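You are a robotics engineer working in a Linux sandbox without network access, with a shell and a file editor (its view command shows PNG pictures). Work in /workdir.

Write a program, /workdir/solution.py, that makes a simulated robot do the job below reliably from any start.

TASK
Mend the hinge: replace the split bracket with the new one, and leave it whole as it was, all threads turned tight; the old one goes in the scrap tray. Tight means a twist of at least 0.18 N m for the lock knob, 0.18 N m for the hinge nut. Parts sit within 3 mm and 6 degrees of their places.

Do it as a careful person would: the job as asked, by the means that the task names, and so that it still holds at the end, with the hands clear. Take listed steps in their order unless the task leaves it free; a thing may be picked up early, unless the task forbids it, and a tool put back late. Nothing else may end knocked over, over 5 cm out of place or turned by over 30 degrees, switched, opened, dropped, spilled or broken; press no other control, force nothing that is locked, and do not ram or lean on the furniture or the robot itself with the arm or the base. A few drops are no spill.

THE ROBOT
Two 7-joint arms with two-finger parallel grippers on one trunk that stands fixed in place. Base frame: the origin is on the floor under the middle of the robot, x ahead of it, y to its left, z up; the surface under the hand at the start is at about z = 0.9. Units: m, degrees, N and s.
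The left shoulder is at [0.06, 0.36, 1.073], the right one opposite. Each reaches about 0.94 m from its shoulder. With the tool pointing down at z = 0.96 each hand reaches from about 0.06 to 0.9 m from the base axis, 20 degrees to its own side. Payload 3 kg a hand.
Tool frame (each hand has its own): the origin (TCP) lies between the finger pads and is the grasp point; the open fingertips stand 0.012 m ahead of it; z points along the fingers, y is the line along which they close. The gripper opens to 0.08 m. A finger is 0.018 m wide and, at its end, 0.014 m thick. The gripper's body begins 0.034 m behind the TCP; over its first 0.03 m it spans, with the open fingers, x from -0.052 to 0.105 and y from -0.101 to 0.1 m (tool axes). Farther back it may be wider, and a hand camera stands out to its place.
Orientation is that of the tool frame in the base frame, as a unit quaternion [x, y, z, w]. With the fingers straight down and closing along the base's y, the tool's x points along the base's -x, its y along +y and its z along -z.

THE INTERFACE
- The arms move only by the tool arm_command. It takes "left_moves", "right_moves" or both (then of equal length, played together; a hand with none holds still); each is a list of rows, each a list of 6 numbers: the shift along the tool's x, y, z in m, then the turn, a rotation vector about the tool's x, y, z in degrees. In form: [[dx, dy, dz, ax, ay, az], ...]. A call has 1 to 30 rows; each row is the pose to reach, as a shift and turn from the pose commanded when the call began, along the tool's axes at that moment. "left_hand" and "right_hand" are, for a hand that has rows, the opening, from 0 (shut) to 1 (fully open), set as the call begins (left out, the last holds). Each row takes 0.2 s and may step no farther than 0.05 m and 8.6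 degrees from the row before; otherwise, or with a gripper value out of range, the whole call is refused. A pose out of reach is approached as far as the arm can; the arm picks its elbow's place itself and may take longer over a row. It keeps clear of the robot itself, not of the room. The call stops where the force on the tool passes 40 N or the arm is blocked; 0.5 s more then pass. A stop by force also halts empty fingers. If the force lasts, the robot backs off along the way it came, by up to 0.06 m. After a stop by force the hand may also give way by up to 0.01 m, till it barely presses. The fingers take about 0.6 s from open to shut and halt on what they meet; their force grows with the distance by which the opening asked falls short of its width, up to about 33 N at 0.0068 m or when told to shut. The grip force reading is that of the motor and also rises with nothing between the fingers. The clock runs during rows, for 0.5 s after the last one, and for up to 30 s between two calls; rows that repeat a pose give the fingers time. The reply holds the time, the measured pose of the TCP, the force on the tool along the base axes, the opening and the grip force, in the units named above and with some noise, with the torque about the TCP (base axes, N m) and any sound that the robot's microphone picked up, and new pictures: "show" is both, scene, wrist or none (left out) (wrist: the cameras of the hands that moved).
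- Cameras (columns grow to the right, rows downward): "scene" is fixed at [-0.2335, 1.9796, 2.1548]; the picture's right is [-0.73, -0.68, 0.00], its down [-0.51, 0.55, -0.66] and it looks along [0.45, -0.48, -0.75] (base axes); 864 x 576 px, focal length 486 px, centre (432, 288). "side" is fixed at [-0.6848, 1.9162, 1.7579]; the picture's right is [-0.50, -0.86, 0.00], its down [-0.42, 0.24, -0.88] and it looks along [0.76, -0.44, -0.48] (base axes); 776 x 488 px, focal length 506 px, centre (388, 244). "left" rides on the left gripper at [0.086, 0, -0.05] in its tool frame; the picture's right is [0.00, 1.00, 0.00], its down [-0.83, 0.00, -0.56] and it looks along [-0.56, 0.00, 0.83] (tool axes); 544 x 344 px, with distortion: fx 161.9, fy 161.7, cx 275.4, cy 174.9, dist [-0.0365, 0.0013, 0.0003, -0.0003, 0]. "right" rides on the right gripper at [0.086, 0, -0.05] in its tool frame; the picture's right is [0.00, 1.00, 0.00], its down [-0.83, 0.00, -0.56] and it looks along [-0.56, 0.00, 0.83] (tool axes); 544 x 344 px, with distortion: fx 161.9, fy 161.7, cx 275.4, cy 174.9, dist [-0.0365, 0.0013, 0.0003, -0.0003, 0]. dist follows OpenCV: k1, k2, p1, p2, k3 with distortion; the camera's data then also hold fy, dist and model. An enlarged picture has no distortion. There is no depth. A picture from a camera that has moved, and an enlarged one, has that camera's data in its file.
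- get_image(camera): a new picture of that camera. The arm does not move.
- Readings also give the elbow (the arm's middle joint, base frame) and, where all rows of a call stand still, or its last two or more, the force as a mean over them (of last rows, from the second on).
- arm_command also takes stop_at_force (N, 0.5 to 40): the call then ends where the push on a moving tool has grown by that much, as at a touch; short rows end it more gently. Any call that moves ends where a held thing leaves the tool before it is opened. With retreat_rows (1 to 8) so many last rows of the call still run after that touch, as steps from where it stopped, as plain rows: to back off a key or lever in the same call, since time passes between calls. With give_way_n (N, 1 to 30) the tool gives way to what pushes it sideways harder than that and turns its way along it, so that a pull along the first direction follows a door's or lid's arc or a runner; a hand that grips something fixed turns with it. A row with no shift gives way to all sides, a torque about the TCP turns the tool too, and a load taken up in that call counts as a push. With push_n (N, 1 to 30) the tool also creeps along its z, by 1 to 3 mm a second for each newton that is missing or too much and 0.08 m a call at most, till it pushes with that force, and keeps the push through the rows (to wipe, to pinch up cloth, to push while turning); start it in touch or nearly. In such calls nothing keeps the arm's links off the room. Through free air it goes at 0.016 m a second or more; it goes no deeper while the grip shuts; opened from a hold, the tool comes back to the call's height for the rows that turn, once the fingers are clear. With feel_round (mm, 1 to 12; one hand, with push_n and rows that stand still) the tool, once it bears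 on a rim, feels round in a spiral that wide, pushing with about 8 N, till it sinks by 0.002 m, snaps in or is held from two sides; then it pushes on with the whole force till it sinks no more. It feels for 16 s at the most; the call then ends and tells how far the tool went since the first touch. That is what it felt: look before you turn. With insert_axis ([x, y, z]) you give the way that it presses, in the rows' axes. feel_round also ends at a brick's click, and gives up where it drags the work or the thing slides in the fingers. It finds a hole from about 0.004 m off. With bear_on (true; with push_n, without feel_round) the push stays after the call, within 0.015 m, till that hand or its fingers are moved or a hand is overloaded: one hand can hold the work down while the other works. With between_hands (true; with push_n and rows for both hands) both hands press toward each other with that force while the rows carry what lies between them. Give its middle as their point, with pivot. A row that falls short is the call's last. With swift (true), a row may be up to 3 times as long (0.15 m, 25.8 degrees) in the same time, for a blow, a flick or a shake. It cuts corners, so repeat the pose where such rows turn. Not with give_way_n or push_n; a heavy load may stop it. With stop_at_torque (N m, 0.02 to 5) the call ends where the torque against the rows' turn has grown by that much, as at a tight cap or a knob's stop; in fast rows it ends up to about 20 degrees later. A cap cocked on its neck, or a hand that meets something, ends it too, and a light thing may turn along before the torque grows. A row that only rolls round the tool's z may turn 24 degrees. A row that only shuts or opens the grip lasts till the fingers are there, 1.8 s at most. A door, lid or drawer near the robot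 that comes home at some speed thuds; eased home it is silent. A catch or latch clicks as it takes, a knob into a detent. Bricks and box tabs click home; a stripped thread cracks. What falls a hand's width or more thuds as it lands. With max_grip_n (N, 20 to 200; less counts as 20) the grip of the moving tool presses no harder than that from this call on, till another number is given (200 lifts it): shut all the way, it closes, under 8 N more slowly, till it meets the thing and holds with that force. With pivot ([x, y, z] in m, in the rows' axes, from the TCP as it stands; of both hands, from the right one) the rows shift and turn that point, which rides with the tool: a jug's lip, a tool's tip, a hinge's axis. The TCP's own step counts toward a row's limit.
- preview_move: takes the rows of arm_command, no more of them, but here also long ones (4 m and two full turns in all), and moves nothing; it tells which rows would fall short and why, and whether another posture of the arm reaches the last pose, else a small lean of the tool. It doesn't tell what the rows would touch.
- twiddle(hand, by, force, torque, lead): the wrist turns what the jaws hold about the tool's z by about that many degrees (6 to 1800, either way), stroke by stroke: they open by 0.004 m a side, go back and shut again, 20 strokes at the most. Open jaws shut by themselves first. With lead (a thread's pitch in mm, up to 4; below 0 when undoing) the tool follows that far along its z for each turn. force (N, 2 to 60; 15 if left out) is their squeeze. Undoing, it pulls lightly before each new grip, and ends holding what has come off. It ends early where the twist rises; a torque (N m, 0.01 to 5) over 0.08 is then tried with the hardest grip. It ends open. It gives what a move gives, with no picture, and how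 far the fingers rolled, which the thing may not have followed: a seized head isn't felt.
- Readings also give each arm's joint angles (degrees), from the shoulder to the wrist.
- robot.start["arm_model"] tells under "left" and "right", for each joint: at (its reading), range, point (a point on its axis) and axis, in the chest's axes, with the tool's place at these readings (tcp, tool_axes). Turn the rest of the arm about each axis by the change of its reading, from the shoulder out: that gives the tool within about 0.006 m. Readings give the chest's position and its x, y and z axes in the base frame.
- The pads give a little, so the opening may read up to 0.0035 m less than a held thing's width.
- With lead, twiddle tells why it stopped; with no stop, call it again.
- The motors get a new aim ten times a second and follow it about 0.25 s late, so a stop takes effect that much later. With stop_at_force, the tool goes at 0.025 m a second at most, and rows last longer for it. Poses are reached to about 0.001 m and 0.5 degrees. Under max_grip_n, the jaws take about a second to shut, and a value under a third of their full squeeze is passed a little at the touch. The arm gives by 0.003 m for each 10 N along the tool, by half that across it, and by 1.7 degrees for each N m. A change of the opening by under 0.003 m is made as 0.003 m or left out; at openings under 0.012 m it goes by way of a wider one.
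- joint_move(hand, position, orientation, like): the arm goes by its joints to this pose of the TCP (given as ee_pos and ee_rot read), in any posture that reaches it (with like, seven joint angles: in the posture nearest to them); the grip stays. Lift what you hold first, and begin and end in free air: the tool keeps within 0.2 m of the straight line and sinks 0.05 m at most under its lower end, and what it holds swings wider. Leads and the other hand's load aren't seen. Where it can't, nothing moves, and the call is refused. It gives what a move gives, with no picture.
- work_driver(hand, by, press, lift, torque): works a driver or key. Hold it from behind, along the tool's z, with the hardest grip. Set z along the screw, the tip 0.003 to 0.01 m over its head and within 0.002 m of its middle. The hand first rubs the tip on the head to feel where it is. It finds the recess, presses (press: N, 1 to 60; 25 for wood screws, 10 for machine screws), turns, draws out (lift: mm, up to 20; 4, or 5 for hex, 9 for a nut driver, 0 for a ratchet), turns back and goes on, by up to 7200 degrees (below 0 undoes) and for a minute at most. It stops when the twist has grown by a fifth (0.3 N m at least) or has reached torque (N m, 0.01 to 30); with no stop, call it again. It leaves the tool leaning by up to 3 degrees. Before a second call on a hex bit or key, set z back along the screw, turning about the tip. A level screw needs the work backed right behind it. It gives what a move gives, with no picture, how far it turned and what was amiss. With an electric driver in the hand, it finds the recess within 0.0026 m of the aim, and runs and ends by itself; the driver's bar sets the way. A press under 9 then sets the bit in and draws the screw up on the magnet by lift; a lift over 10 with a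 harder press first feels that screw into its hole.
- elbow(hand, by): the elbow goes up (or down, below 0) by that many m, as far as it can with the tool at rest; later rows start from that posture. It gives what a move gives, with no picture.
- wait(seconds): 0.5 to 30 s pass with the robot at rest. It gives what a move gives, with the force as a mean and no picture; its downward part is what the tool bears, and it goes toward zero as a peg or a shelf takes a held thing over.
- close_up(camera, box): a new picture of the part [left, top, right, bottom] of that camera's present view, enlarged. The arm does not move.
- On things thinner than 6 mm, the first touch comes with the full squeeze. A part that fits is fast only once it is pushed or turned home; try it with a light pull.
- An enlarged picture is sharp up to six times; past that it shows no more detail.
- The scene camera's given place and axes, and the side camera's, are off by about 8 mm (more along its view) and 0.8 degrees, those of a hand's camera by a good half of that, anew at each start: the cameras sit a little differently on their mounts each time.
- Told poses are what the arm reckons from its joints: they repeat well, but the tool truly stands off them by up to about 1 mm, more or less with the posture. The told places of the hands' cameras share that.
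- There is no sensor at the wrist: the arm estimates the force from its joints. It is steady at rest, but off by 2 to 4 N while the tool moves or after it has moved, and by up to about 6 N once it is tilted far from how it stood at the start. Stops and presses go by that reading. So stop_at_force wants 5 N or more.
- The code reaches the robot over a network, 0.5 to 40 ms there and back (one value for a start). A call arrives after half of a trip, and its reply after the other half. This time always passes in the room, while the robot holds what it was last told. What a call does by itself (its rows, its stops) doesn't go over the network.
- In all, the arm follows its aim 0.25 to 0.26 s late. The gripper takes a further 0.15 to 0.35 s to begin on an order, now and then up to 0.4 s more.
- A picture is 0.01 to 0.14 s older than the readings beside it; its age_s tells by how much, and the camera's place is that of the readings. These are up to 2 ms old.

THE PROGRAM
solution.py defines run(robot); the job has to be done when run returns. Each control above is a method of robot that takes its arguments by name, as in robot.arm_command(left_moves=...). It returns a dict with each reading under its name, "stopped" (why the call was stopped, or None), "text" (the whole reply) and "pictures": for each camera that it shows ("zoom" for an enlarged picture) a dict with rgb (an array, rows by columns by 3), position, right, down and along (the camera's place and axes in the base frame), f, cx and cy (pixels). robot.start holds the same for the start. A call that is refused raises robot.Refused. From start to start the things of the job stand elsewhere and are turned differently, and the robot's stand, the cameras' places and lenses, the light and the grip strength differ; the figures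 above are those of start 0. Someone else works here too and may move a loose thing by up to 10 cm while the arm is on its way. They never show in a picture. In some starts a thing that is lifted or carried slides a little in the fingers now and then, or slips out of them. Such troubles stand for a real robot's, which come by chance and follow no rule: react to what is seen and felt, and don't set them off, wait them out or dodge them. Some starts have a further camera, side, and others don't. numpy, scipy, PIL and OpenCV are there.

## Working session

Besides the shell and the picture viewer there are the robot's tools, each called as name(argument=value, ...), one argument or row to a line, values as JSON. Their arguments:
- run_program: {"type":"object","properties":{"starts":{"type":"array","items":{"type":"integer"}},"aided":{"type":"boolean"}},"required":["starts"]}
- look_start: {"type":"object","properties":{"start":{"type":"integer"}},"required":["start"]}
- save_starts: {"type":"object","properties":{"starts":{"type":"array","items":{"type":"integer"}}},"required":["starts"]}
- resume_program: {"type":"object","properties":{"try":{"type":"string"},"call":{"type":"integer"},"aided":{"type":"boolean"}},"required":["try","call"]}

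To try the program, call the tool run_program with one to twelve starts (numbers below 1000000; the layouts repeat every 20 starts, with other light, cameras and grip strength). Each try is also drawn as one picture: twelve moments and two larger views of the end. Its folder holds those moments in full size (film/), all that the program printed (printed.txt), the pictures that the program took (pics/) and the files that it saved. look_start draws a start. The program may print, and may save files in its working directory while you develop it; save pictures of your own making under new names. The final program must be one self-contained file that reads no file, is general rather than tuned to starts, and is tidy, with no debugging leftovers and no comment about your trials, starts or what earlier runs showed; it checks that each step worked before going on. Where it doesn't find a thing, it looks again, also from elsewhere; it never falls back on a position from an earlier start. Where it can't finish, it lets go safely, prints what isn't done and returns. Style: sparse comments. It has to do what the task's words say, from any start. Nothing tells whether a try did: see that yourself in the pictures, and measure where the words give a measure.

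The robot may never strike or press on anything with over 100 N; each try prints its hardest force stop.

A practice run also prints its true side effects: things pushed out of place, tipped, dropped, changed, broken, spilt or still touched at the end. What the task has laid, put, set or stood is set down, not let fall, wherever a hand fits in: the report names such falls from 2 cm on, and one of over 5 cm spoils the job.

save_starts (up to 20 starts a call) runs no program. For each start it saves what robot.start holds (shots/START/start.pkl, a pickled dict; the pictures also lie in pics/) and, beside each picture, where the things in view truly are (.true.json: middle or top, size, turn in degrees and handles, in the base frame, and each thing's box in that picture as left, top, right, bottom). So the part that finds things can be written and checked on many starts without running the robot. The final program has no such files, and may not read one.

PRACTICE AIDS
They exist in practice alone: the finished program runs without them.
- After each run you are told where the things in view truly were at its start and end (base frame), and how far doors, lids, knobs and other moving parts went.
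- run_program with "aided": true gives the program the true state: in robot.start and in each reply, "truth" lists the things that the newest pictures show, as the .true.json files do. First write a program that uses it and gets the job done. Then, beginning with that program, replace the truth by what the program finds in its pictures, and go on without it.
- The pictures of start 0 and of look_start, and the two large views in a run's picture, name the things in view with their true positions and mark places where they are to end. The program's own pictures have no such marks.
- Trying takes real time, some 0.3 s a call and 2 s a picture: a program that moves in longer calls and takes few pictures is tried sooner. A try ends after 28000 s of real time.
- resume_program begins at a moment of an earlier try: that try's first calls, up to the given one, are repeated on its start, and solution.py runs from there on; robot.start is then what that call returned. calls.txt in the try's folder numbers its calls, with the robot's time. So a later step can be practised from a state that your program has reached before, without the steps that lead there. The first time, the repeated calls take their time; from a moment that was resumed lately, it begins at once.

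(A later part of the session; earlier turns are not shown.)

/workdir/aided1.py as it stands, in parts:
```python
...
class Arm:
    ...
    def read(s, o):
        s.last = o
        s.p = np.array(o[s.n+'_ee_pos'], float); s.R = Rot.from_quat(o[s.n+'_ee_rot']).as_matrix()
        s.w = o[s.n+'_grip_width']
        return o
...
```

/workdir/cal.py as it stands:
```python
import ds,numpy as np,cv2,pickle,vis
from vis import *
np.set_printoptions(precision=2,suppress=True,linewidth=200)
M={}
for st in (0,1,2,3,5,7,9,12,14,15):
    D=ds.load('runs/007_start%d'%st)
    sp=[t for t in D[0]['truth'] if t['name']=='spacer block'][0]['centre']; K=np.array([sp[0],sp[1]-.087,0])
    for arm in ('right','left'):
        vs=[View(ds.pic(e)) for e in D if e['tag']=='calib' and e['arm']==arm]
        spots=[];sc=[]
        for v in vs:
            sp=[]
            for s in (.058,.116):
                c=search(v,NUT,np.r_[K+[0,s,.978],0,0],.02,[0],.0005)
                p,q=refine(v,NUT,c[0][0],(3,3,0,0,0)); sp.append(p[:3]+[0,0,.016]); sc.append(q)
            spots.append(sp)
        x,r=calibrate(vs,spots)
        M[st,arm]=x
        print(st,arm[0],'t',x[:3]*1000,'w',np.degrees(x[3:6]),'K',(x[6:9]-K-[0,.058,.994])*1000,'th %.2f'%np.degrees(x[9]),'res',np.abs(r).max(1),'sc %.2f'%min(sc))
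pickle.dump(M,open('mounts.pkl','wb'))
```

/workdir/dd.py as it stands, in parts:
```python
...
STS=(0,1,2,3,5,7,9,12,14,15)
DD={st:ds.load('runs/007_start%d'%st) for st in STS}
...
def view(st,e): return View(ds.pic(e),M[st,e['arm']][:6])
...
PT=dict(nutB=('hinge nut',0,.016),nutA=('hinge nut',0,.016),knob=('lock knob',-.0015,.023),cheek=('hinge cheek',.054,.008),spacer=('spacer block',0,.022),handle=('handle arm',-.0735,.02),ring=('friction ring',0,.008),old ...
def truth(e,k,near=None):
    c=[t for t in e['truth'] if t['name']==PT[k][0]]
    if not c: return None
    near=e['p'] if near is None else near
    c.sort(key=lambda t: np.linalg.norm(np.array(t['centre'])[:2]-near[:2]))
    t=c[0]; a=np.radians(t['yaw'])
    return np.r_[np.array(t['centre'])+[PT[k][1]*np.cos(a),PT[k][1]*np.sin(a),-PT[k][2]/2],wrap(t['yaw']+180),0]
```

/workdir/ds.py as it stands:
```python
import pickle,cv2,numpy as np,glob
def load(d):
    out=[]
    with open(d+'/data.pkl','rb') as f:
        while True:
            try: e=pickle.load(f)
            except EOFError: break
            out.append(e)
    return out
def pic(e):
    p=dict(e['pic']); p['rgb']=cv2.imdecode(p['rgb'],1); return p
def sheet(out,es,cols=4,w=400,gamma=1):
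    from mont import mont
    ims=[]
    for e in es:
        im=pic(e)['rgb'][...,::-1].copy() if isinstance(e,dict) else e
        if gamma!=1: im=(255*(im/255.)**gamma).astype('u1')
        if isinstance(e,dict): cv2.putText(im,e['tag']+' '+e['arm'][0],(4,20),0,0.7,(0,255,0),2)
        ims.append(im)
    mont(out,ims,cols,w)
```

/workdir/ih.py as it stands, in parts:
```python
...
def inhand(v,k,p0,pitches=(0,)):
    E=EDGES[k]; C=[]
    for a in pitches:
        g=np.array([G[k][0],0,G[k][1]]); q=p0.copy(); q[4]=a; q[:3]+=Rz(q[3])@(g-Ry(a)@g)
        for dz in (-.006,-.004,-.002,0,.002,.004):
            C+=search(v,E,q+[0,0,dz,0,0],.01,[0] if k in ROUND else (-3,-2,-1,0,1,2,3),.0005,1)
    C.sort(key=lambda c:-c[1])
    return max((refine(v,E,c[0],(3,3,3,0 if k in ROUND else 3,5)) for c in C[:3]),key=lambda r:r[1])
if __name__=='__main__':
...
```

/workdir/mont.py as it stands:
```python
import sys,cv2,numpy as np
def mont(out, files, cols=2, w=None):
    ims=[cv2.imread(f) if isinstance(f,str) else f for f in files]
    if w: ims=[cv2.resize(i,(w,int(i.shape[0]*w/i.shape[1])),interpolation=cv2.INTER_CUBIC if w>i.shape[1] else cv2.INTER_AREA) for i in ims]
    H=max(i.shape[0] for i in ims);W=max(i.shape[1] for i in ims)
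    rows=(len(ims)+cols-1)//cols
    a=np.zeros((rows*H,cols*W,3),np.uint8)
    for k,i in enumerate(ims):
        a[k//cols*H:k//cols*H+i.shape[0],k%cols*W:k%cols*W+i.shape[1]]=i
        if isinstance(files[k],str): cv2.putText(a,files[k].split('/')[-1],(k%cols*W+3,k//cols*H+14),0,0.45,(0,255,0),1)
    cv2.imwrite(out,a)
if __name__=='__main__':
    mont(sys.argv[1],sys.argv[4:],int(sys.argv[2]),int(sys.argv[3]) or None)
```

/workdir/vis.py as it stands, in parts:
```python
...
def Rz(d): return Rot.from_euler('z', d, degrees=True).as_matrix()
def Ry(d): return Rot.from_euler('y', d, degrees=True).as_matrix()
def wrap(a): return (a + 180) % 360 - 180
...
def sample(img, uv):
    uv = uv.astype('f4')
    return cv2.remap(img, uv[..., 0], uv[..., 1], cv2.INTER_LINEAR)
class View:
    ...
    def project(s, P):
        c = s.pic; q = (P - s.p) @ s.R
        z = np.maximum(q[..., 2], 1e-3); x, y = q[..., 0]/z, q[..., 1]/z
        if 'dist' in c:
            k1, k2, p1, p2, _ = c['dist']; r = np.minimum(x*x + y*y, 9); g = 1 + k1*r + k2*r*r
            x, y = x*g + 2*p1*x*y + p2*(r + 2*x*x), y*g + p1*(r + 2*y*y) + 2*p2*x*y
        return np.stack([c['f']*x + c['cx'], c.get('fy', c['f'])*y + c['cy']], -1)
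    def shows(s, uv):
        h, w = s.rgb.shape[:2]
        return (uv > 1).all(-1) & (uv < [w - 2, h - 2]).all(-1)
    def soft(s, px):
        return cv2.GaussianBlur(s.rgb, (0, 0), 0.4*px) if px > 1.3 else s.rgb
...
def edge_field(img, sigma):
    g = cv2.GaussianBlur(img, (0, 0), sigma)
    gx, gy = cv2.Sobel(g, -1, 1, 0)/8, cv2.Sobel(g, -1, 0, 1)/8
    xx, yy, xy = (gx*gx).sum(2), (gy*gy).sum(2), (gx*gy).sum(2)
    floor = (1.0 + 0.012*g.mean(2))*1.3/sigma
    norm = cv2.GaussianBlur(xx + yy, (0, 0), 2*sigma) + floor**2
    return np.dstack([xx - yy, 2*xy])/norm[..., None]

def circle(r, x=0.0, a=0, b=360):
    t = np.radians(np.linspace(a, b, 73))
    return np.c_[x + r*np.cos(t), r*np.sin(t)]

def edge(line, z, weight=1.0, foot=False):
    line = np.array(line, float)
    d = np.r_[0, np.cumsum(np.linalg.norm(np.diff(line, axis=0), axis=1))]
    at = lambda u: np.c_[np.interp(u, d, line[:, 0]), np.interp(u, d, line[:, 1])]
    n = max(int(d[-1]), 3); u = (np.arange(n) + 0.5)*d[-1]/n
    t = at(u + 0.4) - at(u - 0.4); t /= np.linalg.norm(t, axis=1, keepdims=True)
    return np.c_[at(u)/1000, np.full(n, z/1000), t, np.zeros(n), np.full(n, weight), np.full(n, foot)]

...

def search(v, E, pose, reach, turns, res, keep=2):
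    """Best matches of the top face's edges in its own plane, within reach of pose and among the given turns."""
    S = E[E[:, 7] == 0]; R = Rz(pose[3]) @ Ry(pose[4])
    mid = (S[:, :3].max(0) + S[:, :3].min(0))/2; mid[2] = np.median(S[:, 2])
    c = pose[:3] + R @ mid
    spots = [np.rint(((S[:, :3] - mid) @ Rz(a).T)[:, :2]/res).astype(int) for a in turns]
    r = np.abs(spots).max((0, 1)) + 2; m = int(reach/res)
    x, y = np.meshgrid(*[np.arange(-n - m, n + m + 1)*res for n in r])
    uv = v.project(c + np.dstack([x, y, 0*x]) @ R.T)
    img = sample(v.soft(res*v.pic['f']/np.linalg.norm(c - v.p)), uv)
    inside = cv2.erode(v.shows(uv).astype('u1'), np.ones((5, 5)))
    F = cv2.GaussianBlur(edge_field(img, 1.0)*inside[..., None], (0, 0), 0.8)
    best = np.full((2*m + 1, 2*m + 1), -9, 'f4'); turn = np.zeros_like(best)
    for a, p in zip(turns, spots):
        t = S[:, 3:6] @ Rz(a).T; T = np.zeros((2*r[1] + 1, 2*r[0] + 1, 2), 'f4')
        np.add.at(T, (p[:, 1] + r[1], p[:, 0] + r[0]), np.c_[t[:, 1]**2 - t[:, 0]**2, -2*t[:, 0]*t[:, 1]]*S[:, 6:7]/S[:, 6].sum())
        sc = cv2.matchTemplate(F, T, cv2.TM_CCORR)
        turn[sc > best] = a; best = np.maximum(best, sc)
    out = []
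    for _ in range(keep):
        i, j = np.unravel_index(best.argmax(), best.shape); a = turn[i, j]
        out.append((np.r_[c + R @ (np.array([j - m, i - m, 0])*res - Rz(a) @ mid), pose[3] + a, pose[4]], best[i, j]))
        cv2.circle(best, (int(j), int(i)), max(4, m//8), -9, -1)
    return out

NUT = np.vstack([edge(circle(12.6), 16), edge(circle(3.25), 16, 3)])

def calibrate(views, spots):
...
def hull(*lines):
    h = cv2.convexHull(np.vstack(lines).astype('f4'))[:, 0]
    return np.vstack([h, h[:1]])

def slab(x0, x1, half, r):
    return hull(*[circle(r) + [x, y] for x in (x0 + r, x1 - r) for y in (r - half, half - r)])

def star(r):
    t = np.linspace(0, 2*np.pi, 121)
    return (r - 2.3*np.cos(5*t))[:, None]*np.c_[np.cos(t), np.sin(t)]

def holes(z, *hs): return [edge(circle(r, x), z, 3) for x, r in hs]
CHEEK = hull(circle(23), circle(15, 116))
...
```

View /workdir/v/a.png

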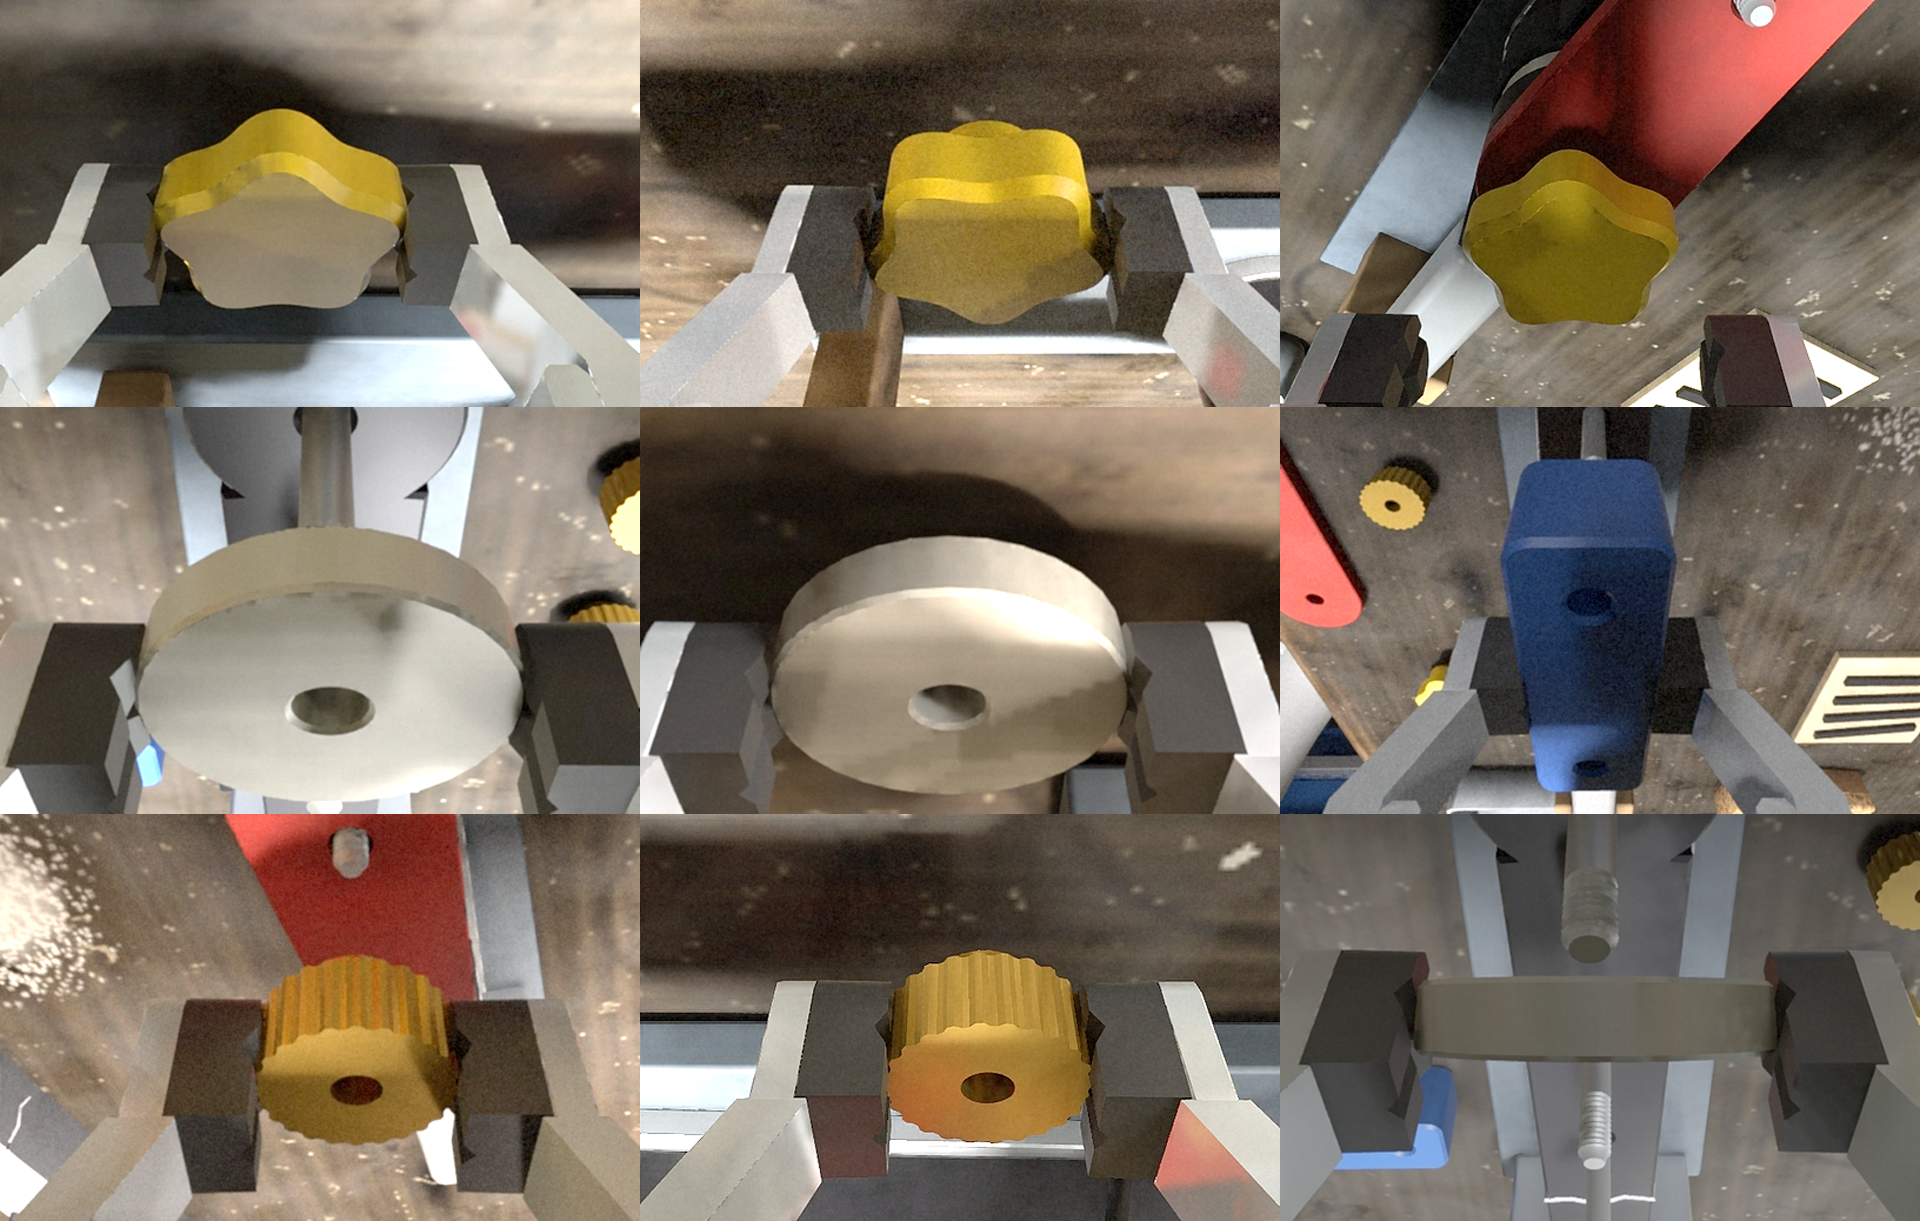

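```bash
cd /workdir; python3 - <<'E'
s=open('vis.py').read()
a=s.index('def edge(line'); b=s.index('def search(')
s=s[:a]+'''def edge(line, z, bevel=0.0, weight=1.0, side=1):
    """Points along an anticlockwise outline (mm) at the top (side 1) or foot (side -1) of a wall."""
    line = np.array(line, float)
    d = np.r_[0, np.cumsum(np.linalg.norm(np.diff(line, axis=0), axis=1))]
    at = lambda u: np.c_[np.interp(u, d, line[:, 0]), np.interp(u, d, line[:, 1])]
    n = int(d[-1]); u = (np.arange(n) + 0.5)*d[-1]/n
    t = at(u + 0.4) - at(u - 0.4); t /= np.linalg.norm(t, axis=1, keepdims=True)
    return np.c_[at(u)/1000, np.full(n, z/1000), t, np.tile([0, weight, side, bevel/1000], (n, 1))]

def turned(pose): return Rz(pose[3]) @ Ry(pose[4])

def visible(E, pose, eye):
    """The points of the bevelled edges that show as contours from eye, and their weights."""
    u = (eye - pose[:3]) @ turned(pose) - E[:, :3]; u /= np.linalg.norm(u, axis=1, keepdims=True)
    N = np.cross(E[:, 3:6], [0, 0, 1]); facing = (u*N).sum(1); side, bevel = E[:, 7], E[:, 8]
    inner = (side > 0) & (facing > 0.1)
    inset = np.where(inner, 0.5, side*facing + u[:, 2] < 0)
    P = E[:, :3] - N*(bevel*inset)[:, None] - np.outer(side*bevel*(1 - inset), [0, 0, 1])
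    return P, E[:, 6]*np.where(side < 0, facing > 0.1, np.where(inner & (bevel > 0), INNER, 1))
INNER = 0.25
def probe(v, E, pose, reach):
    if not hasattr(v, 'field'): v.field = edge_field(v.rgb, 1.2)
    P, w = visible(E, pose, v.p); R = turned(pose)
    uv = v.project(pose[:3] + P @ R.T); t = v.project(pose[:3] + (P + 1e-4*E[:, 3:6]) @ R.T) - uv
    n = np.c_[t[:, 1], -t[:, 0]]/np.maximum(np.linalg.norm(t, axis=1, keepdims=True), 1e-9)
    d = np.arange(-reach, reach + 0.01, 0.5)
    f = sample(v.field, uv[:, None] + d[:, None]*n[:, None])
    return P, uv, n, d, f[..., 0]*(n[:, :1]**2 - n[:, 1:]**2) + f[..., 1]*2*n[:, :1]*n[:, 1:], w*v.shows(uv)

def score(v, E, pose):
    *_, e, w = probe(v, E, pose, 1)
    return (np.clip(e.max(1), 0, 1)*w).sum()/max(w.sum(), 0.3*E[:, 6].sum())

STEP = np.array([0.001, 0.001, 0.001, 1, 1])
def refine(views, E, pose, slack, widths=(3, 2.5, 2, 1.5, 1.2, 1, 1, 1)):
    """Draws the model onto the edges; slack: how far x, y, z, turn and pitch may be off (mm, degrees)."""
    start = np.array(pose, float); pose = start.copy()
    free = np.flatnonzero(slack); prior = np.diag(1/np.array(slack, float)[free]**2)
    for width in widths:
        H, b = prior.copy(), -prior @ ((pose - start)/STEP)[free]
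        for v in views:
            P, uv, n, d, e, w = probe(v, E, pose, 2.5*width)
            k = np.maximum(e, 0)**2*np.exp(-0.5*(d/width)**2)
            mass = k.sum(1); off = 1.4*(k*d).sum(1)/(mass + 1e-6); w = 0.2*w*mass/(mass + 2)
            J = np.array([((v.project(q[:3] + P @ turned(q).T) - uv)*n).sum(1)*10 for q in pose + 0.1*np.diag(STEP)[free]]).T
            H += J.T @ (J*w[:, None]); b += J.T @ (w*off)
        pose[free] += STEP[free]*np.linalg.solve(H, b)
    return pose, np.mean([score(v, E, pose) for v in views])

'''+s[b:]
s=s.replace("S = E[E[:, 7] == 0]; R","S = E[E[:, 7] > 0]; R")
s=s.replace("NUT = np.vstack([edge(circle(12.6), 16), edge(circle(3.25), 16, 3)])\n","")
a=s.index('def holes(')
s=s[:a]+'''def holes(z, bevel, *hs): return [edge(circle(r, x)[::-1], z, bevel, 3) for x, r in hs]
def walls(line, foot, top, bevel): return [edge(line, top, bevel), edge(line, foot, bevel, 1, -1)]
def bracket(r=24, a=19, b=14.5, L=178): return np.vstack([circle(r, 0, 46, 314), [[18, -a], [L, -b], [L, b], [18, a]]])
def head(r=23, a=11.2): return np.vstack([[[-41, -a]], circle(r, 0, -108, 108), [[-41, a]]])
MK = dict(
    nut=lambda r=12.75, f=3.5, h=3.25: [*walls(circle(r), f, 16, 0), *holes(16, 0, (0, h))],
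    knob=lambda r=19.8, f=9., c=2.: [*walls(star(r), f, 23, c)],
    cheek=lambda a=23., b=15., c=.4, h=4.5, g=3.3: [*walls(hull(circle(a), circle(b, 116)), 0, 8, c), *holes(8, c, (0, h), (58, g), (116, g))],
    spacer=lambda L=43., w=13., r=5., c=1., h=3.5, hc=1.: [*walls(slab(-L, L, w, r), 0, 22, c), *holes(22, hc, (-29, h), (29, h))],
    handle=lambda r=23., a=11.2, c=.6, w=11., tc=2., e=-170., n=-41., h=4.5: [*walls(head(r, a), 3, 17, c), *walls(slab(e, n, w, 3), 0, 20, tc), *holes(17, c, (0, h))],
    ring=lambda r=22., c=.6, h=4.5: [*walls(circle(r), 0, 8, c), *holes(8, c, (0, h))],
    old=lambda r=24., a=19., b=14.5, L=178., c=.8: [*walls(bracket(r, a, b, L), 0, 28, c), *holes(28, c, (0, 4.5), (58, 3.5), (116, 3.5))],
    new=lambda r=24., a=19., b=14.5, L=178., c=.8, h=4.5, g=3.5, p=137., q=160.: [*walls(bracket(r, a, b, L), 0, 28, c), *holes(28, c, (0, h), (58, g), (116, g)), *[edge([[x, -14], [x, 14]], 28, 0, 2) for x in (p, q)]],
    tray=lambda: [edge(slab(-123.5, 123.5, 48.5, 8), 30)])
EDGES = {k: np.vstack(f()) for k, f in MK.items()}
EDGES['nutA'] = EDGES['nutB'] = NUT = EDGES['nut']

def draw(v, E, pose, gamma=0.6):
    im = (255*(v.rgb/255)**gamma).astype('u1')[..., ::-1].copy()
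    _, uv, n, d, e, w = probe(v, E, pose, 1)
    for p, q, ww in zip(uv, e.max(1), w):
        if ww > 0: cv2.circle(im, tuple(np.rint(p).astype(int).tolist()), 1, (0, 255, 0) if q > 0.4 else (0, 0, 255), -1)
    return im
'''
open('vis.py','w').write(s)
E
sed -i 's/refine(v,NUT/refine([v],NUT/' cal.py; python3 cal.py | cut -c1-150 | sed -n '1,4p;19,20p'
cat > tune.py <<'E'
from dd import *
import sys,inspect,vis
np.set_printoptions(precision=2,suppress=True,linewidth=200)
ROUND=('nut','ring')
for K in sys.argv[1:]:
    L=[]
    for st in STS:
        for e in DD[st]:
            w=e['tag'].split()
            if len(w)!=2 or w[0] not in ('look','pre','after','grip') or w[1].rstrip('AB')!=K: continue
            t=truth(e,w[1])
            if t is None or np.linalg.norm(t[:2]-e['p'][:2])>.12: continue
            if K=='knob': t[2]=.978 if t[2]>.95 else .9
            v=view(st,e); E=EDGES[K]
            c=search(v,E,t,.006,[0] if K in ROUND else (-6,-3,0,3,6) if K=='knob' else (-2,-1,0,1,2),.0005)
            sl=(3,3,0,0 if K in ROUND else 3,0)
            p,q=max((refine([v],E,c[0],sl) for c in c),key=lambda r:r[1]); L.append([v,p])
    L=L[::max(1,len(L)//30)]
    par={k:p.default for k,p in inspect.signature(MK[K]).parameters.items()}
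    def f(par,keep=False):
        E=np.vstack(MK[K](**par)); S=[]
        for l in L:
            p,q=refine([l[0]],E,l[1],sl,(1.2,1))
            *_,e,w=probe(l[0],E,p,.5); S.append((np.clip(e.mean(1),0,2)*w).sum()/w.sum())
            if keep: l[1]=p
        return np.mean(S)
    b=f(par,True); print(K,len(L),'start %.3f'%b)
    for step in (1,.4,.15,.1):
        for k in par:
            for sg in (1,-1):
                while True:
                    q=dict(par); q[k]=round(q[k]+sg*step,2)
                    if k in('c','hc','tc') and q[k]<=0: break
                    x=f(q)
                    if x>b+1e-3: b,par=x,q
                    else: break
        b=f(par,True)
    print(K,par,'%.3f'%b,flush=True)
E
(python3 tune.py nut knob ring spacer cheek > t1.txt &  python3 tune.py handle new old > t2.txt; wait); cat t1.txt t2.txt
```

```text
0 r t [-0.25  2.36  6.6 ] w [0.19 0.08 0.08] K [-0.02  0.87  0.77] th 90.00 res [0.16 0.16 0.16 0.14 0.13 0.03] sc 0.83
0 l t [-3.28 -3.33  3.44] w [ 0.48 -0.33  1.06] K [0.34 0.66 0.75] th 89.93 res [0.27 0.25 0.16 0.12 0.18 0.23] sc 0.79
1 r t [ 0.71 -0.58  0.8 ] w [-0.07  0.   -0.06] K [0.73 0.66 0.94] th 90.21 res [0.16 0.13 0.15 0.09 0.24 0.16] sc 0.81
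1 l t [-0.73  0.28  2.89] w [ 0.52 -0.03  0.  ] K [0.47 0.11 0.06] th 90.04 res [0.1  0.18 0.16 0.17 0.22 0.19] sc 0.80
15 r t [1.01 3.69 2.74] w [ 0.37 -0.69  0.5 ] K [ 0.27 -0.15  0.03] th 89.52 res [0.27 0.15 0.37 0.48 0.18 0.32] sc 0.78
15 l t [-0.41 -3.72 -5.52] w [ 0.21 -0.37  0.51] K [0.04 0.11 0.64] th 90.01 res [0.23 0.33 0.22 0.1  0.13 0.06] sc 0.81
nut 37 start 1.250
nut {'r': 12.85, 'f': 5.85, 'h': 3.3} 1.412
knob 35 start 1.380
knob {'r': 19.8, 'f': 9.6, 'c': 2.0} 1.420
ring 48 start 1.295
ring {'r': 22.0, 'c': 0.45, 'h': 4.55} 1.304
spacer 55 start 1.252
spacer {'L': 43.25, 'w': 13.0, 'r': 5.0, 'c': 1.0, 'h': 3.5, 'hc': 1.0} 1.269
cheek 44 start 1.521
cheek {'a': 22.9, 'b': 15.0, 'c': 0.4, 'h': 3.95, 'g': 3.2} 1.530
handle 43 start 1.119
handle {'r': 21.6, 'a': 11.8, 'c': 0.6, 'w': 11.0, 'tc': 3.55, 'e': -170.0, 'n': -39.2, 'h': 4.6} 1.224
new 29 start 1.104
new {'r': 23.55, 'a': 18.7, 'b': 13.65, 'L': 177.0, 'c': 0.65, 'h': 4.5, 'g': 3.9, 'p': 136.75, 'q': 160.0} 1.259
old 32 start 1.098
old {'r': 23.85, 'a': 18.75, 'b': 14.4, 'L': 177.0, 'c': 0.8} 1.113
```

```bash
cd /workdir; sed -i 's/r=12.75, f=3.5, h=3.25/r=12.8, f=6., h=3.3/; s/r=19.8, f=9., c=2./r=19.8, f=9.6, c=2./; s/r=22., c=.6, h=4.5/r=22., c=.5, h=4.5/; s/a=23., b=15., c=.4, h=4.5, g=3.3/a=23., b=15., c=.4, h=4.2, g=3.2/; s/new=lambda r=24., a=19., b=14.5, L=178., c=.8, h=4.5, g=3.5, p=137./new=lambda r=23.8, a=18.7, b=14., L=177.2, c=.7, h=4.5, g=3.7, p=136.8/; s/old=lambda r=24., a=19., b=14.5, L=178., c=.8/old=lambda r=23.8, a=18.7, b=14., L=177.2, c=.7/; s/r=23., a=11.2, c=.6, w=11., tc=2., e=-170., n=-41./r=22.5, a=11.2, c=.6, w=11., tc=3., e=-170., n=-40./' vis.py; python3 cal.py >/dev/null
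cat > t.py <<'E'
from dd import *
from mont import mont
D=ds.load('runs/008_start9'); ims=[]
for e in [e for e in D if e['tag'] in ('look handle','pre handle','grip handle','lift handle','over handle','after handle')]:
    v=view(9,e); t=truth(e,'handle'); E=EDGES['handle']
    p,q=refine([v],E,search(v,E,t,.006,(-1,0,1),.0005)[0][0],(3,3,3,3,3)); print(e['tag'],((p-t)*[1e3,1e3,1e3,1,1]).round(1),q)
    ims.append(draw(v,E,p))
mont('v/a.png',ims,3,640)
E
python3 t.py; sed -i 's/refine(v,E,c\[0\]/refine([v],E,c[0]/' ih.py; cp v/a.png v/b.png; python3 ih.py
```

```text
look handle [-0.   0.4  0.2 -0.3 -0.1] 0.9187660995884191
pre handle [-0.   0.6  0.7 -0.3 -0.2] 0.899155194521155
grip handle [ 0.1  0.4  0.6 -0.3 -0.2] 0.8246915613422399
lift handle [-0.   1.1 -0.1 -0.2  0.1] 0.8606087498465373
over handle [ 0.3  1.5  4.5 -0.4 -3.2] 0.8056388023871999
after handle [ 1.2  0.5 -1.2 -0.5  0.6] 0.8946835581721699
nutB 25 mean [ 0.   0.1  0.4  0.  -0.1] sd [0.7 0.5 0.4 0.  0.5] max [1.9 1.  1.1 0.  1. ] score 0.90 min 0.80 y in hand sd 0.26
nutA 25 mean [ 0.1  0.2  0.3  0.  -0.3] sd [0.8 0.5 0.4 0.  0.8] max [1.8 1.2 1.1 0.  2.1] score 0.91 min 0.85 y in hand sd 0.26
knob 24 mean [ 0.6  0.1 -0.2  0.  -1.2] sd [1.1 0.7 0.6 0.  1.4] max [4.  1.4 1.7 0.  4.4] score 0.84 min 0.68 y in hand sd 0.30
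cheek 33 mean [-0.3  0.1  0.3 -0.1  0.2] sd [0.7 0.8 0.5 0.2 0.4] max [1.6 2.8 1.7 0.6 1.6] score 0.92 min 0.87 y in hand sd 0.37
spacer 43 mean [-0.1 -0.1  0.2 -0.3  0.1] sd [0.5 0.7 0.3 0.3 0.3] max [1.3 2.6 0.8 1.  0.7] score 0.85 min 0.74 y in hand sd 0.28
handle 31 mean [ 0.6 -0.1 -0.3 -0.1 -0. ] sd [1.  0.8 1.  0.3 0.5] max [3.2 2.1 2.5 0.8 1. ] score 0.82 min 0.72 y in hand sd 0.43
ring 34 mean [ 0.9  0.2 -0.6  0.  -0.4] sd [0.6 0.9 0.6 0.  0.4] max [2.  1.6 2.2 0.  1.2] score 0.85 min 0.74 y in hand sd 0.26
old 24 mean [ 0.  -0.1 -0.3 -0.1 -0.2] sd [0.6 1.  0.7 0.3 0.4] max [1.1 2.3 1.6 0.8 0.9] score 0.76 min 0.65 y in hand sd 0.52
new 23 mean [ 0.  -0.   0.3 -0.1  0.2] sd [0.5 0.8 0.8 0.3 0.4] max [1.  1.9 2.5 0.8 1.2] score 0.82 min 0.71 y in hand sd 0.63
```

View /workdir/v/b.png

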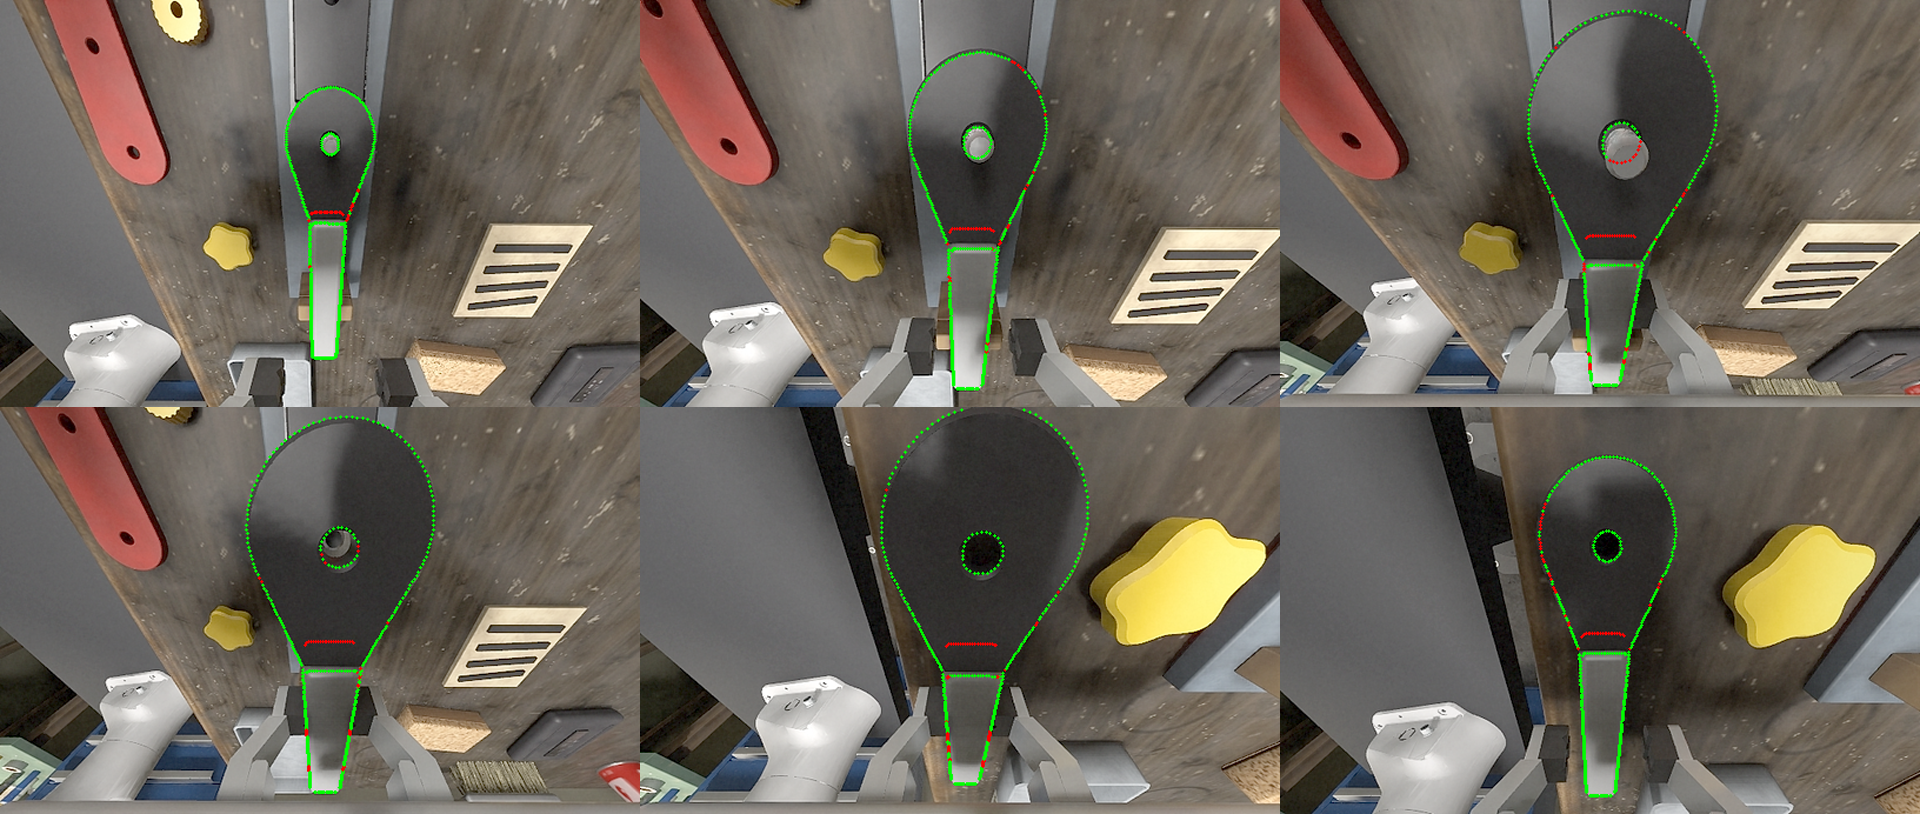

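```bash
cd /workdir; sed -i 's/r=22., c=.5, h=4.5/r=21.9, c=.5, h=4.5/; s/\*walls(slab(e, n, w, 3), 0, 20, tc)/edge(slab(e, n, w, 3), 20, tc), edge([[n, w], [e, w], [e, -w], [n, -w]], 0, tc, 1, -1)/' vis.py
cat >> vis.py <<'E'

TINT = dict(cheek=lambda r, g, b: (r > 1.45*g) & (g < 1.35*b + 5), spacer=lambda r, g, b: b > 1.35*r,
            knob=lambda r, g, b: (g > 1.5*b) & (g > 0.68*r), nut=lambda r, g, b: (g > 1.35*b) & (g > 0.55*r) & (r > g))
def tinted(v, k, pose):
    k = k.rstrip('AB')
    if k not in TINT: return 1.0
    E = EDGES[k]; E = E[(E[:, 7] > 0) & (E[:, 6] == 1)]
    uv = v.project(pose[:3] + (E[:, :3] - 0.003*np.cross(E[:, 3:6], [0, 0, 1])) @ turned(pose).T)
    return (TINT[k](*sample(v.soft(3), uv[None])[0].T) & v.shows(uv)).mean()
SYM = dict(nut=0, ring=0, knob=72, spacer=180, tray=180)
def wide(v, k, c, reach, keep=10):
    E = EDGES[k]; size = np.ptp(E[:, 0]); res = 0.001 if size < 0.1 else 0.0016
    sym = SYM.get(k.rstrip('AB'), 360)
    turns = np.arange(0, sym, np.degrees(4*res/size)) if sym else [0]
    mid = (E[:, 0].max() + E[:, 0].min())/2
    out = []
    for p, s in search(v, E, np.r_[c - [mid, 0, 0], 0, 0], reach, turns, res, keep):
        p, q = refine([v], E, p, (4, 4, 0, 4*bool(sym), 0), (2, 1.5, 1, 1))
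        out.append((p, s, q, tinted(v, k, p)))
    return out
E
cat > w1.py <<'E'
from dd import *
import glob,json,time,sys
np.set_printoptions(precision=2,suppress=True,linewidth=200)
for s in range(20):
    T={}
    for f in glob.glob(f'shots/{s}/pics/*.true.json'):
        for t in json.load(open(f))['things']: T[t['name']]=t
    d=pickle.load(open(f'shots/{s}/start.pkl','rb')); line='%2d'%s
    for k,z in (('cheek',.97),('new',.9)):
        t=truth(dict(truth=list(T.values()),p=np.zeros(3)),k)
        for arm in ('left','right') if k=='cheek' else ('left',):
            v=View(d['pictures'][arm]); t0=time.time()
            C=wide(v,k,np.array([v.p[0]+.1,v.p[1],z]),.4)
            ok=[np.linalg.norm(c[0][:2]-t[:2])<.02 and abs(wrap(c[0][3]-t[3]))<10 for c in C]
            key=lambda c:c[1]+c[2]+c[3]
            g=max([c for c,o in zip(C,ok) if o],key=key,default=None); b=max([c for c,o in zip(C,ok) if not o],key=key)
            line+=' | %s %s '%(k[0],arm[0])+('%.2f %.2f %.2f'%g[1:] if g else '---- ---- ----')+' /%.2f %.2f %.2f'%b[1:]
    print(line,'%.1fs'%(time.time()-t0),flush=True)
E
python3 w1.py
```

```text
 0 | c l ---- ---- ---- /0.60 0.69 0.19 | c r 0.56 0.69 0.45 /0.58 0.72 0.05 | n l 0.84 0.76 1.00 /0.47 0.58 1.00 3.1s
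 1 | c l ---- ---- ---- /0.62 0.69 0.32 | c r ---- ---- ---- /0.66 0.70 0.47 | n l 1.00 0.85 1.00 /0.49 0.71 1.00 2.7s
 2 | c l 0.61 0.71 0.51 /0.69 0.71 0.26 | c r ---- ---- ---- /0.53 0.65 0.26 | n l 1.15 0.88 1.00 /0.59 0.62 1.00 3.2s
 3 | c l 0.59 0.71 0.50 /0.61 0.70 0.25 | c r ---- ---- ---- /0.70 0.72 0.48 | n l 1.08 0.91 1.00 /0.62 0.71 1.00 2.9s
 4 | c l 0.79 0.78 0.57 /0.59 0.63 0.35 | c r 0.60 0.68 0.48 /0.53 0.70 0.00 | n l 1.12 0.90 1.00 /0.63 0.68 1.00 3.1s
 5 | c l 0.57 0.75 0.53 /0.66 0.69 0.29 | c r ---- ---- ---- /0.61 0.73 0.34 | n l 0.64 0.58 1.00 /0.49 0.60 1.00 3.2s
 6 | c l 0.55 0.70 0.48 /0.59 0.71 0.24 | c r ---- ---- ---- /0.61 0.72 0.31 | n l 1.05 0.92 1.00 /0.55 0.63 1.00 3.3s
 7 | c l ---- ---- ---- /0.57 0.68 0.48 | c r ---- ---- ---- /0.62 0.63 0.00 | n l 1.28 0.96 1.00 /0.59 0.62 1.00 2.8s
 8 | c l 0.77 0.76 0.53 /0.71 0.77 0.31 | c r 0.76 0.72 0.50 /0.57 0.65 0.19 | n l 0.98 0.86 1.00 /0.50 0.73 1.00 3.1s
 9 | c l 0.57 0.69 0.49 /0.62 0.69 0.25 | c r 0.90 0.82 0.55 /0.64 0.61 0.25 | n l 1.05 0.86 1.00 /0.65 0.63 1.00 3.1s
10 | c l 0.49 0.72 0.48 /0.57 0.64 0.34 | c r 0.60 0.70 0.48 /0.54 0.64 0.04 | n l 0.95 0.86 1.00 /0.50 0.61 1.00 3.0s
11 | c l ---- ---- ---- /0.64 0.64 0.33 | c r 0.83 0.77 0.52 /0.58 0.63 0.28 | n l 0.72 0.77 1.00 /0.56 0.62 1.00 3.3s
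12 | c l ---- ---- ---- /0.64 0.62 0.31 | c r ---- ---- ---- /0.60 0.72 0.35 | n l 0.90 0.85 1.00 /0.48 0.58 1.00 3.4s
13 | c l ---- ---- ---- /0.59 0.68 0.19 | c r ---- ---- ---- /0.51 0.63 0.31 | n l 0.69 0.75 1.00 /0.54 0.60 1.00 3.4s
14 | c l ---- ---- ---- /0.56 0.71 0.32 | c r ---- ---- ---- /0.64 0.73 0.36 | n l 0.83 0.72 1.00 /0.41 0.67 1.00 3.5s
15 | c l ---- ---- ---- /0.56 0.61 0.36 | c r ---- ---- ---- /0.51 0.68 0.25 | n l 0.93 0.82 1.00 /0.60 0.62 1.00 3.4s
16 | c l 0.83 0.76 0.54 /0.59 0.71 0.30 | c r ---- ---- ---- /0.79 0.75 0.49 | n l ---- ---- ---- /0.63 0.70 1.00 3.2s
17 | c l 0.47 0.72 0.52 /0.60 0.71 0.18 | c r ---- ---- ---- /0.61 0.73 0.33 | n l 0.94 0.85 1.00 /0.58 0.58 1.00 3.3s
18 | c l ---- ---- ---- /0.56 0.69 0.13 | c r ---- ---- ---- /0.65 0.74 0.33 | n l 1.06 0.92 1.00 /0.53 0.69 1.00 3.5s
19 | c l 0.67 0.73 0.59 /0.68 0.72 0.31 | c r ---- ---- ---- /0.62 0.73 0.34 | n l 0.66 0.96 1.00 /0.58 0.61 1.00 3.3s
```

```bash
cd /workdir; cat >> vis.py <<'E'

def spot_hinge(v):
    """Rough pose of the knob's stud, from the red cheek with its three yellow fasteners."""
    res = 0.002; g = np.arange(-0.6, 0.6, res); x, y = np.meshgrid(g + 0.6, g)
    uv = v.project(np.dstack([x, y, 0*x + 0.985]))
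    rgb = np.moveaxis(sample(v.soft(2), uv)*v.shows(uv)[..., None], 2, 0)
    red = TINT['cheek'](*rgb) & (rgb[0] > 25); gold = TINT['nut'](*rgb) & (rgb[0] > 35) & (rgb[0] > 1.8*rgb[2]) & ~red
    n, label = cv2.connectedComponents(cv2.morphologyEx((red | gold).astype('u1'), cv2.MORPH_CLOSE, np.ones((3, 3))))
    found = []
    for i in np.flatnonzero(np.bincount(label.ravel()) > 700)[1:]:
        m = label == i; P = np.c_[x[m], y[m]]; c = P.mean(0); axis = np.linalg.svd(P - c, full_matrices=False)[2][0]
        s = (P - c) @ axis; lo, hi = np.percentile(s, [1, 99])
        fit = min(red[m].mean(), gold[m].mean()) - 5*abs(hi - lo - 0.16)
        if (s[gold[m]] > (lo + hi)/2 + 0.03).sum() > (s[gold[m]] < (lo + hi)/2 - 0.03).sum(): axis, lo, hi = -axis, -hi, -lo
        found.append((fit, np.r_[c + axis*((lo + hi)/2 - 0.054), 0.9, np.degrees(np.arctan2(axis[1], axis[0])), 0]))
    return found
E
python3 - <<'E'
s=open('/workdir/vis.py').read()
s=s.replace("def search(v, E, pose, reach, turns, res, keep=2):","def search(v, E, pose, reach, turns, res, keep=2, tint=None):")
s=s.replace("    F = cv2.GaussianBlur(edge_field(img, 1.0)*inside","    if tint: inside = inside*(0.4 + 0.6*cv2.dilate(tint(*np.moveaxis(cv2.blur(img, (3, 3)), 2, 0)).astype('f4'), np.ones((7, 7))))\n    F = cv2.GaussianBlur(edge_field(img, 1.0)*inside")
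s=s.replace("reach, turns, res, keep):","reach, turns, res, keep, TINT.get(k.rstrip('AB'))):")
open('/workdir/vis.py','w').write(s)
E
cat > w2.py <<'E'
from dd import *
import glob,json,time,sys
np.set_printoptions(precision=2,suppress=True,linewidth=200)
for s in range(20):
    T={}
    for f in glob.glob(f'shots/{s}/pics/*.true.json'):
        for t in json.load(open(f))['things']: T[t['name']]=t
    d=pickle.load(open(f'shots/{s}/start.pkl','rb')); line='%2d'%s
    t=truth(dict(truth=list(T.values()),p=np.zeros(3)),'cheek')
    for arm in ('left','right','scene'):
        C=sorted(spot_hinge(View(d['pictures'][arm])),key=lambda c:-c[0])
        line+=' | '+' '.join('%.2f (%.0f %.0f %.0f)'%(c[0],*((c[1][:2]-t[:2])*1000),wrap(c[1][3]-90)) for c in C[:2] if c[0]>-.05)
    print(line)
import collections
R=collections.defaultdict(list)
for st in (0,1,2,3,9,12,15):
    for i,e in enumerate(DD[st]):
        if e['tag'] not in ('wide studs old','wide studs bare','wide studs spacer') and not (e['tag']=='tray' and 'dist' in e['pic']): continue
        v=view(st,e)
        for k in ('nutA','knob','ring','spacer','cheek','handle','tray'):
            if k=='tray':
                ts=[np.r_[t['top'][:2],.9,90,0] for t in e['truth'] if t['name']=='hinge scrap' and e['tag']=='tray']
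                if not ts: continue
            else: ts=[truth(dict(e,truth=[t]),k) for t in e['truth'] if t['name']==PT[k][0]]
            ts=[t for t in ts if t[2]<.905]
            if not ts: continue
            C=wide(v,k,np.r_[v.p[:2],.9],.25,6)
            ok=[any(np.linalg.norm(c[0][:2]-t[:2])<.008 for t in ts) for c in C]
            key=lambda c:c[1]+c[2]+c[3]
            g=max([c for c,o in zip(C,ok) if o],key=key,default=(0,0,0,0)); b=max([c for c,o in zip(C,ok) if not o],key=key)
            R[k].append((min(np.linalg.norm(t[:2]-v.p[:2]) for t in ts),*g[1:],*b[1:]))
for k in R:
    a=np.array(R[k]); near=a[a[:,0]<.2]; print(k,len(a),len(near),'missed',(near[:,1]==0).sum(),'good min',near[near[:,1]>0][:,1:4].min(0),'med',np.median(near[:,1:4],0),'bad max',a[:,4:].max(0),'med',np.median(a[:,4:],0),'lost',(near[:,1:4].sum(1)<near[:,4:].sum(1)).sum())
E
python3 w2.py
```

```text
 0 | 0.06 (504 -348 49) | 0.39 (-7 1 -1) -0.02 (304 578 101) | 0.48 (-46 43 4) 0.35 (360 100 75)
 1 | -0.02 (501 -348 42) | 0.38 (-2 0 -0) | 0.11 (384 179 75)
 2 | 0.17 (1 -25 0) | 0.43 (-5 5 -2) | 0.35 (17 -1 3) 0.16 (442 86 80)
 3 | 0.36 (3 -16 5) | 0.41 (1 -1 0) | 0.08 (423 109 80)
 4 | 0.45 (-4 -8 -2) | 0.42 (1 -10 -1) | 0.43 (500 67 81) -0.00 (164 -118 -140)
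 5 | 0.46 (-3 -8 4) | 0.42 (-9 -4 -1) | 0.17 (413 185 76)
 6 | 0.32 (7 -10 6) | 0.38 (-3 12 -2) | 0.33 (444 46 82) 0.03 (8 -45 4)
 7 | -0.03 (432 -256 -139) | 0.36 (20 -2 5) | -0.01 (597 -116 104) -0.05 (170 150 95)
 8 | 0.44 (-2 3 1) | 0.41 (1 -5 0) | 0.35 (426 94 78) 0.11 (13 3 8)
 9 | 0.09 (-5 -23 -1) | 0.26 (1 -9 2) | 0.17 (-19 144 -173)
10 | 0.33 (4 -7 6) | 0.40 (-2 -9 -1) | 0.08 (510 45 77)
11 | 0.03 (25 -23 21) -0.04 (467 -317 45) | 0.40 (6 -7 0) -0.02 (505 437 174) | 0.37 (453 60 77)
12 | -0.04 (157 277 -40) | 0.39 (6 0 0) | 0.40 (433 65 69)
13 | 0.12 (459 -367 35) 0.08 (406 56 75) | 0.31 (3 127 174) | 0.35 (449 29 70)
14 | 0.24 (8 -18 8) | 0.40 (-4 5 -4) | 0.33 (39 -20 2) 0.20 (442 45 76)
15 | 0.38 (15 -5 6) | 0.39 (-12 -0 -3) | 0.17 (27 119 170) -0.03 (116 -339 64)
16 |  | 0.43 (0 4 -0) | 0.40 (488 -1 77)
17 | 0.05 (29 -39 17) | 0.44 (-8 -6 -2) | 0.43 (423 103 77)
18 | 0.29 (6 -3 9) | 0.40 (-6 -3 -1) | 0.36 (432 20 72) 0.08 (21 -60 9)
19 | 0.06 (4 -38 2) | 0.43 (1 -5 -1) | 0.26 (450 90 84) 0.16 (16 1 3)
nutA 24 18 missed 0 good min [1.38 0.91 1.  ] med [1.51 0.99 1.  ] bad max [0.48 0.85 1.  ] med [0.34 0.53 0.57] lost 0Traceback (most recent call last):
  File "/workdir/w2.py", line 33, in <module>
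    a=np.array(R[k]); near=a[a[:,0]<.2]; print(k,len(a),len(near),'missed',(near[:,1]==0).sum(),'good min',near[near[:,1]>0][:,1:4].min(0),'med',np.median(near[:,1:4],0),'bad max',a[:,4:].max(0),'med',np.median(a[:,4:],0),'lost',(near[:,1:4].sum(1)<near[:,4:].sum(1)).sum())
                                                                                                           ~~~~~~~~~~~~~~~~~~~~~~~~~~~~^^^
    return umr_minimum(a, axis, None, out, keepdims, initial, where)
ValueError: zero-size array to reduction operation minimum which has no identity
```

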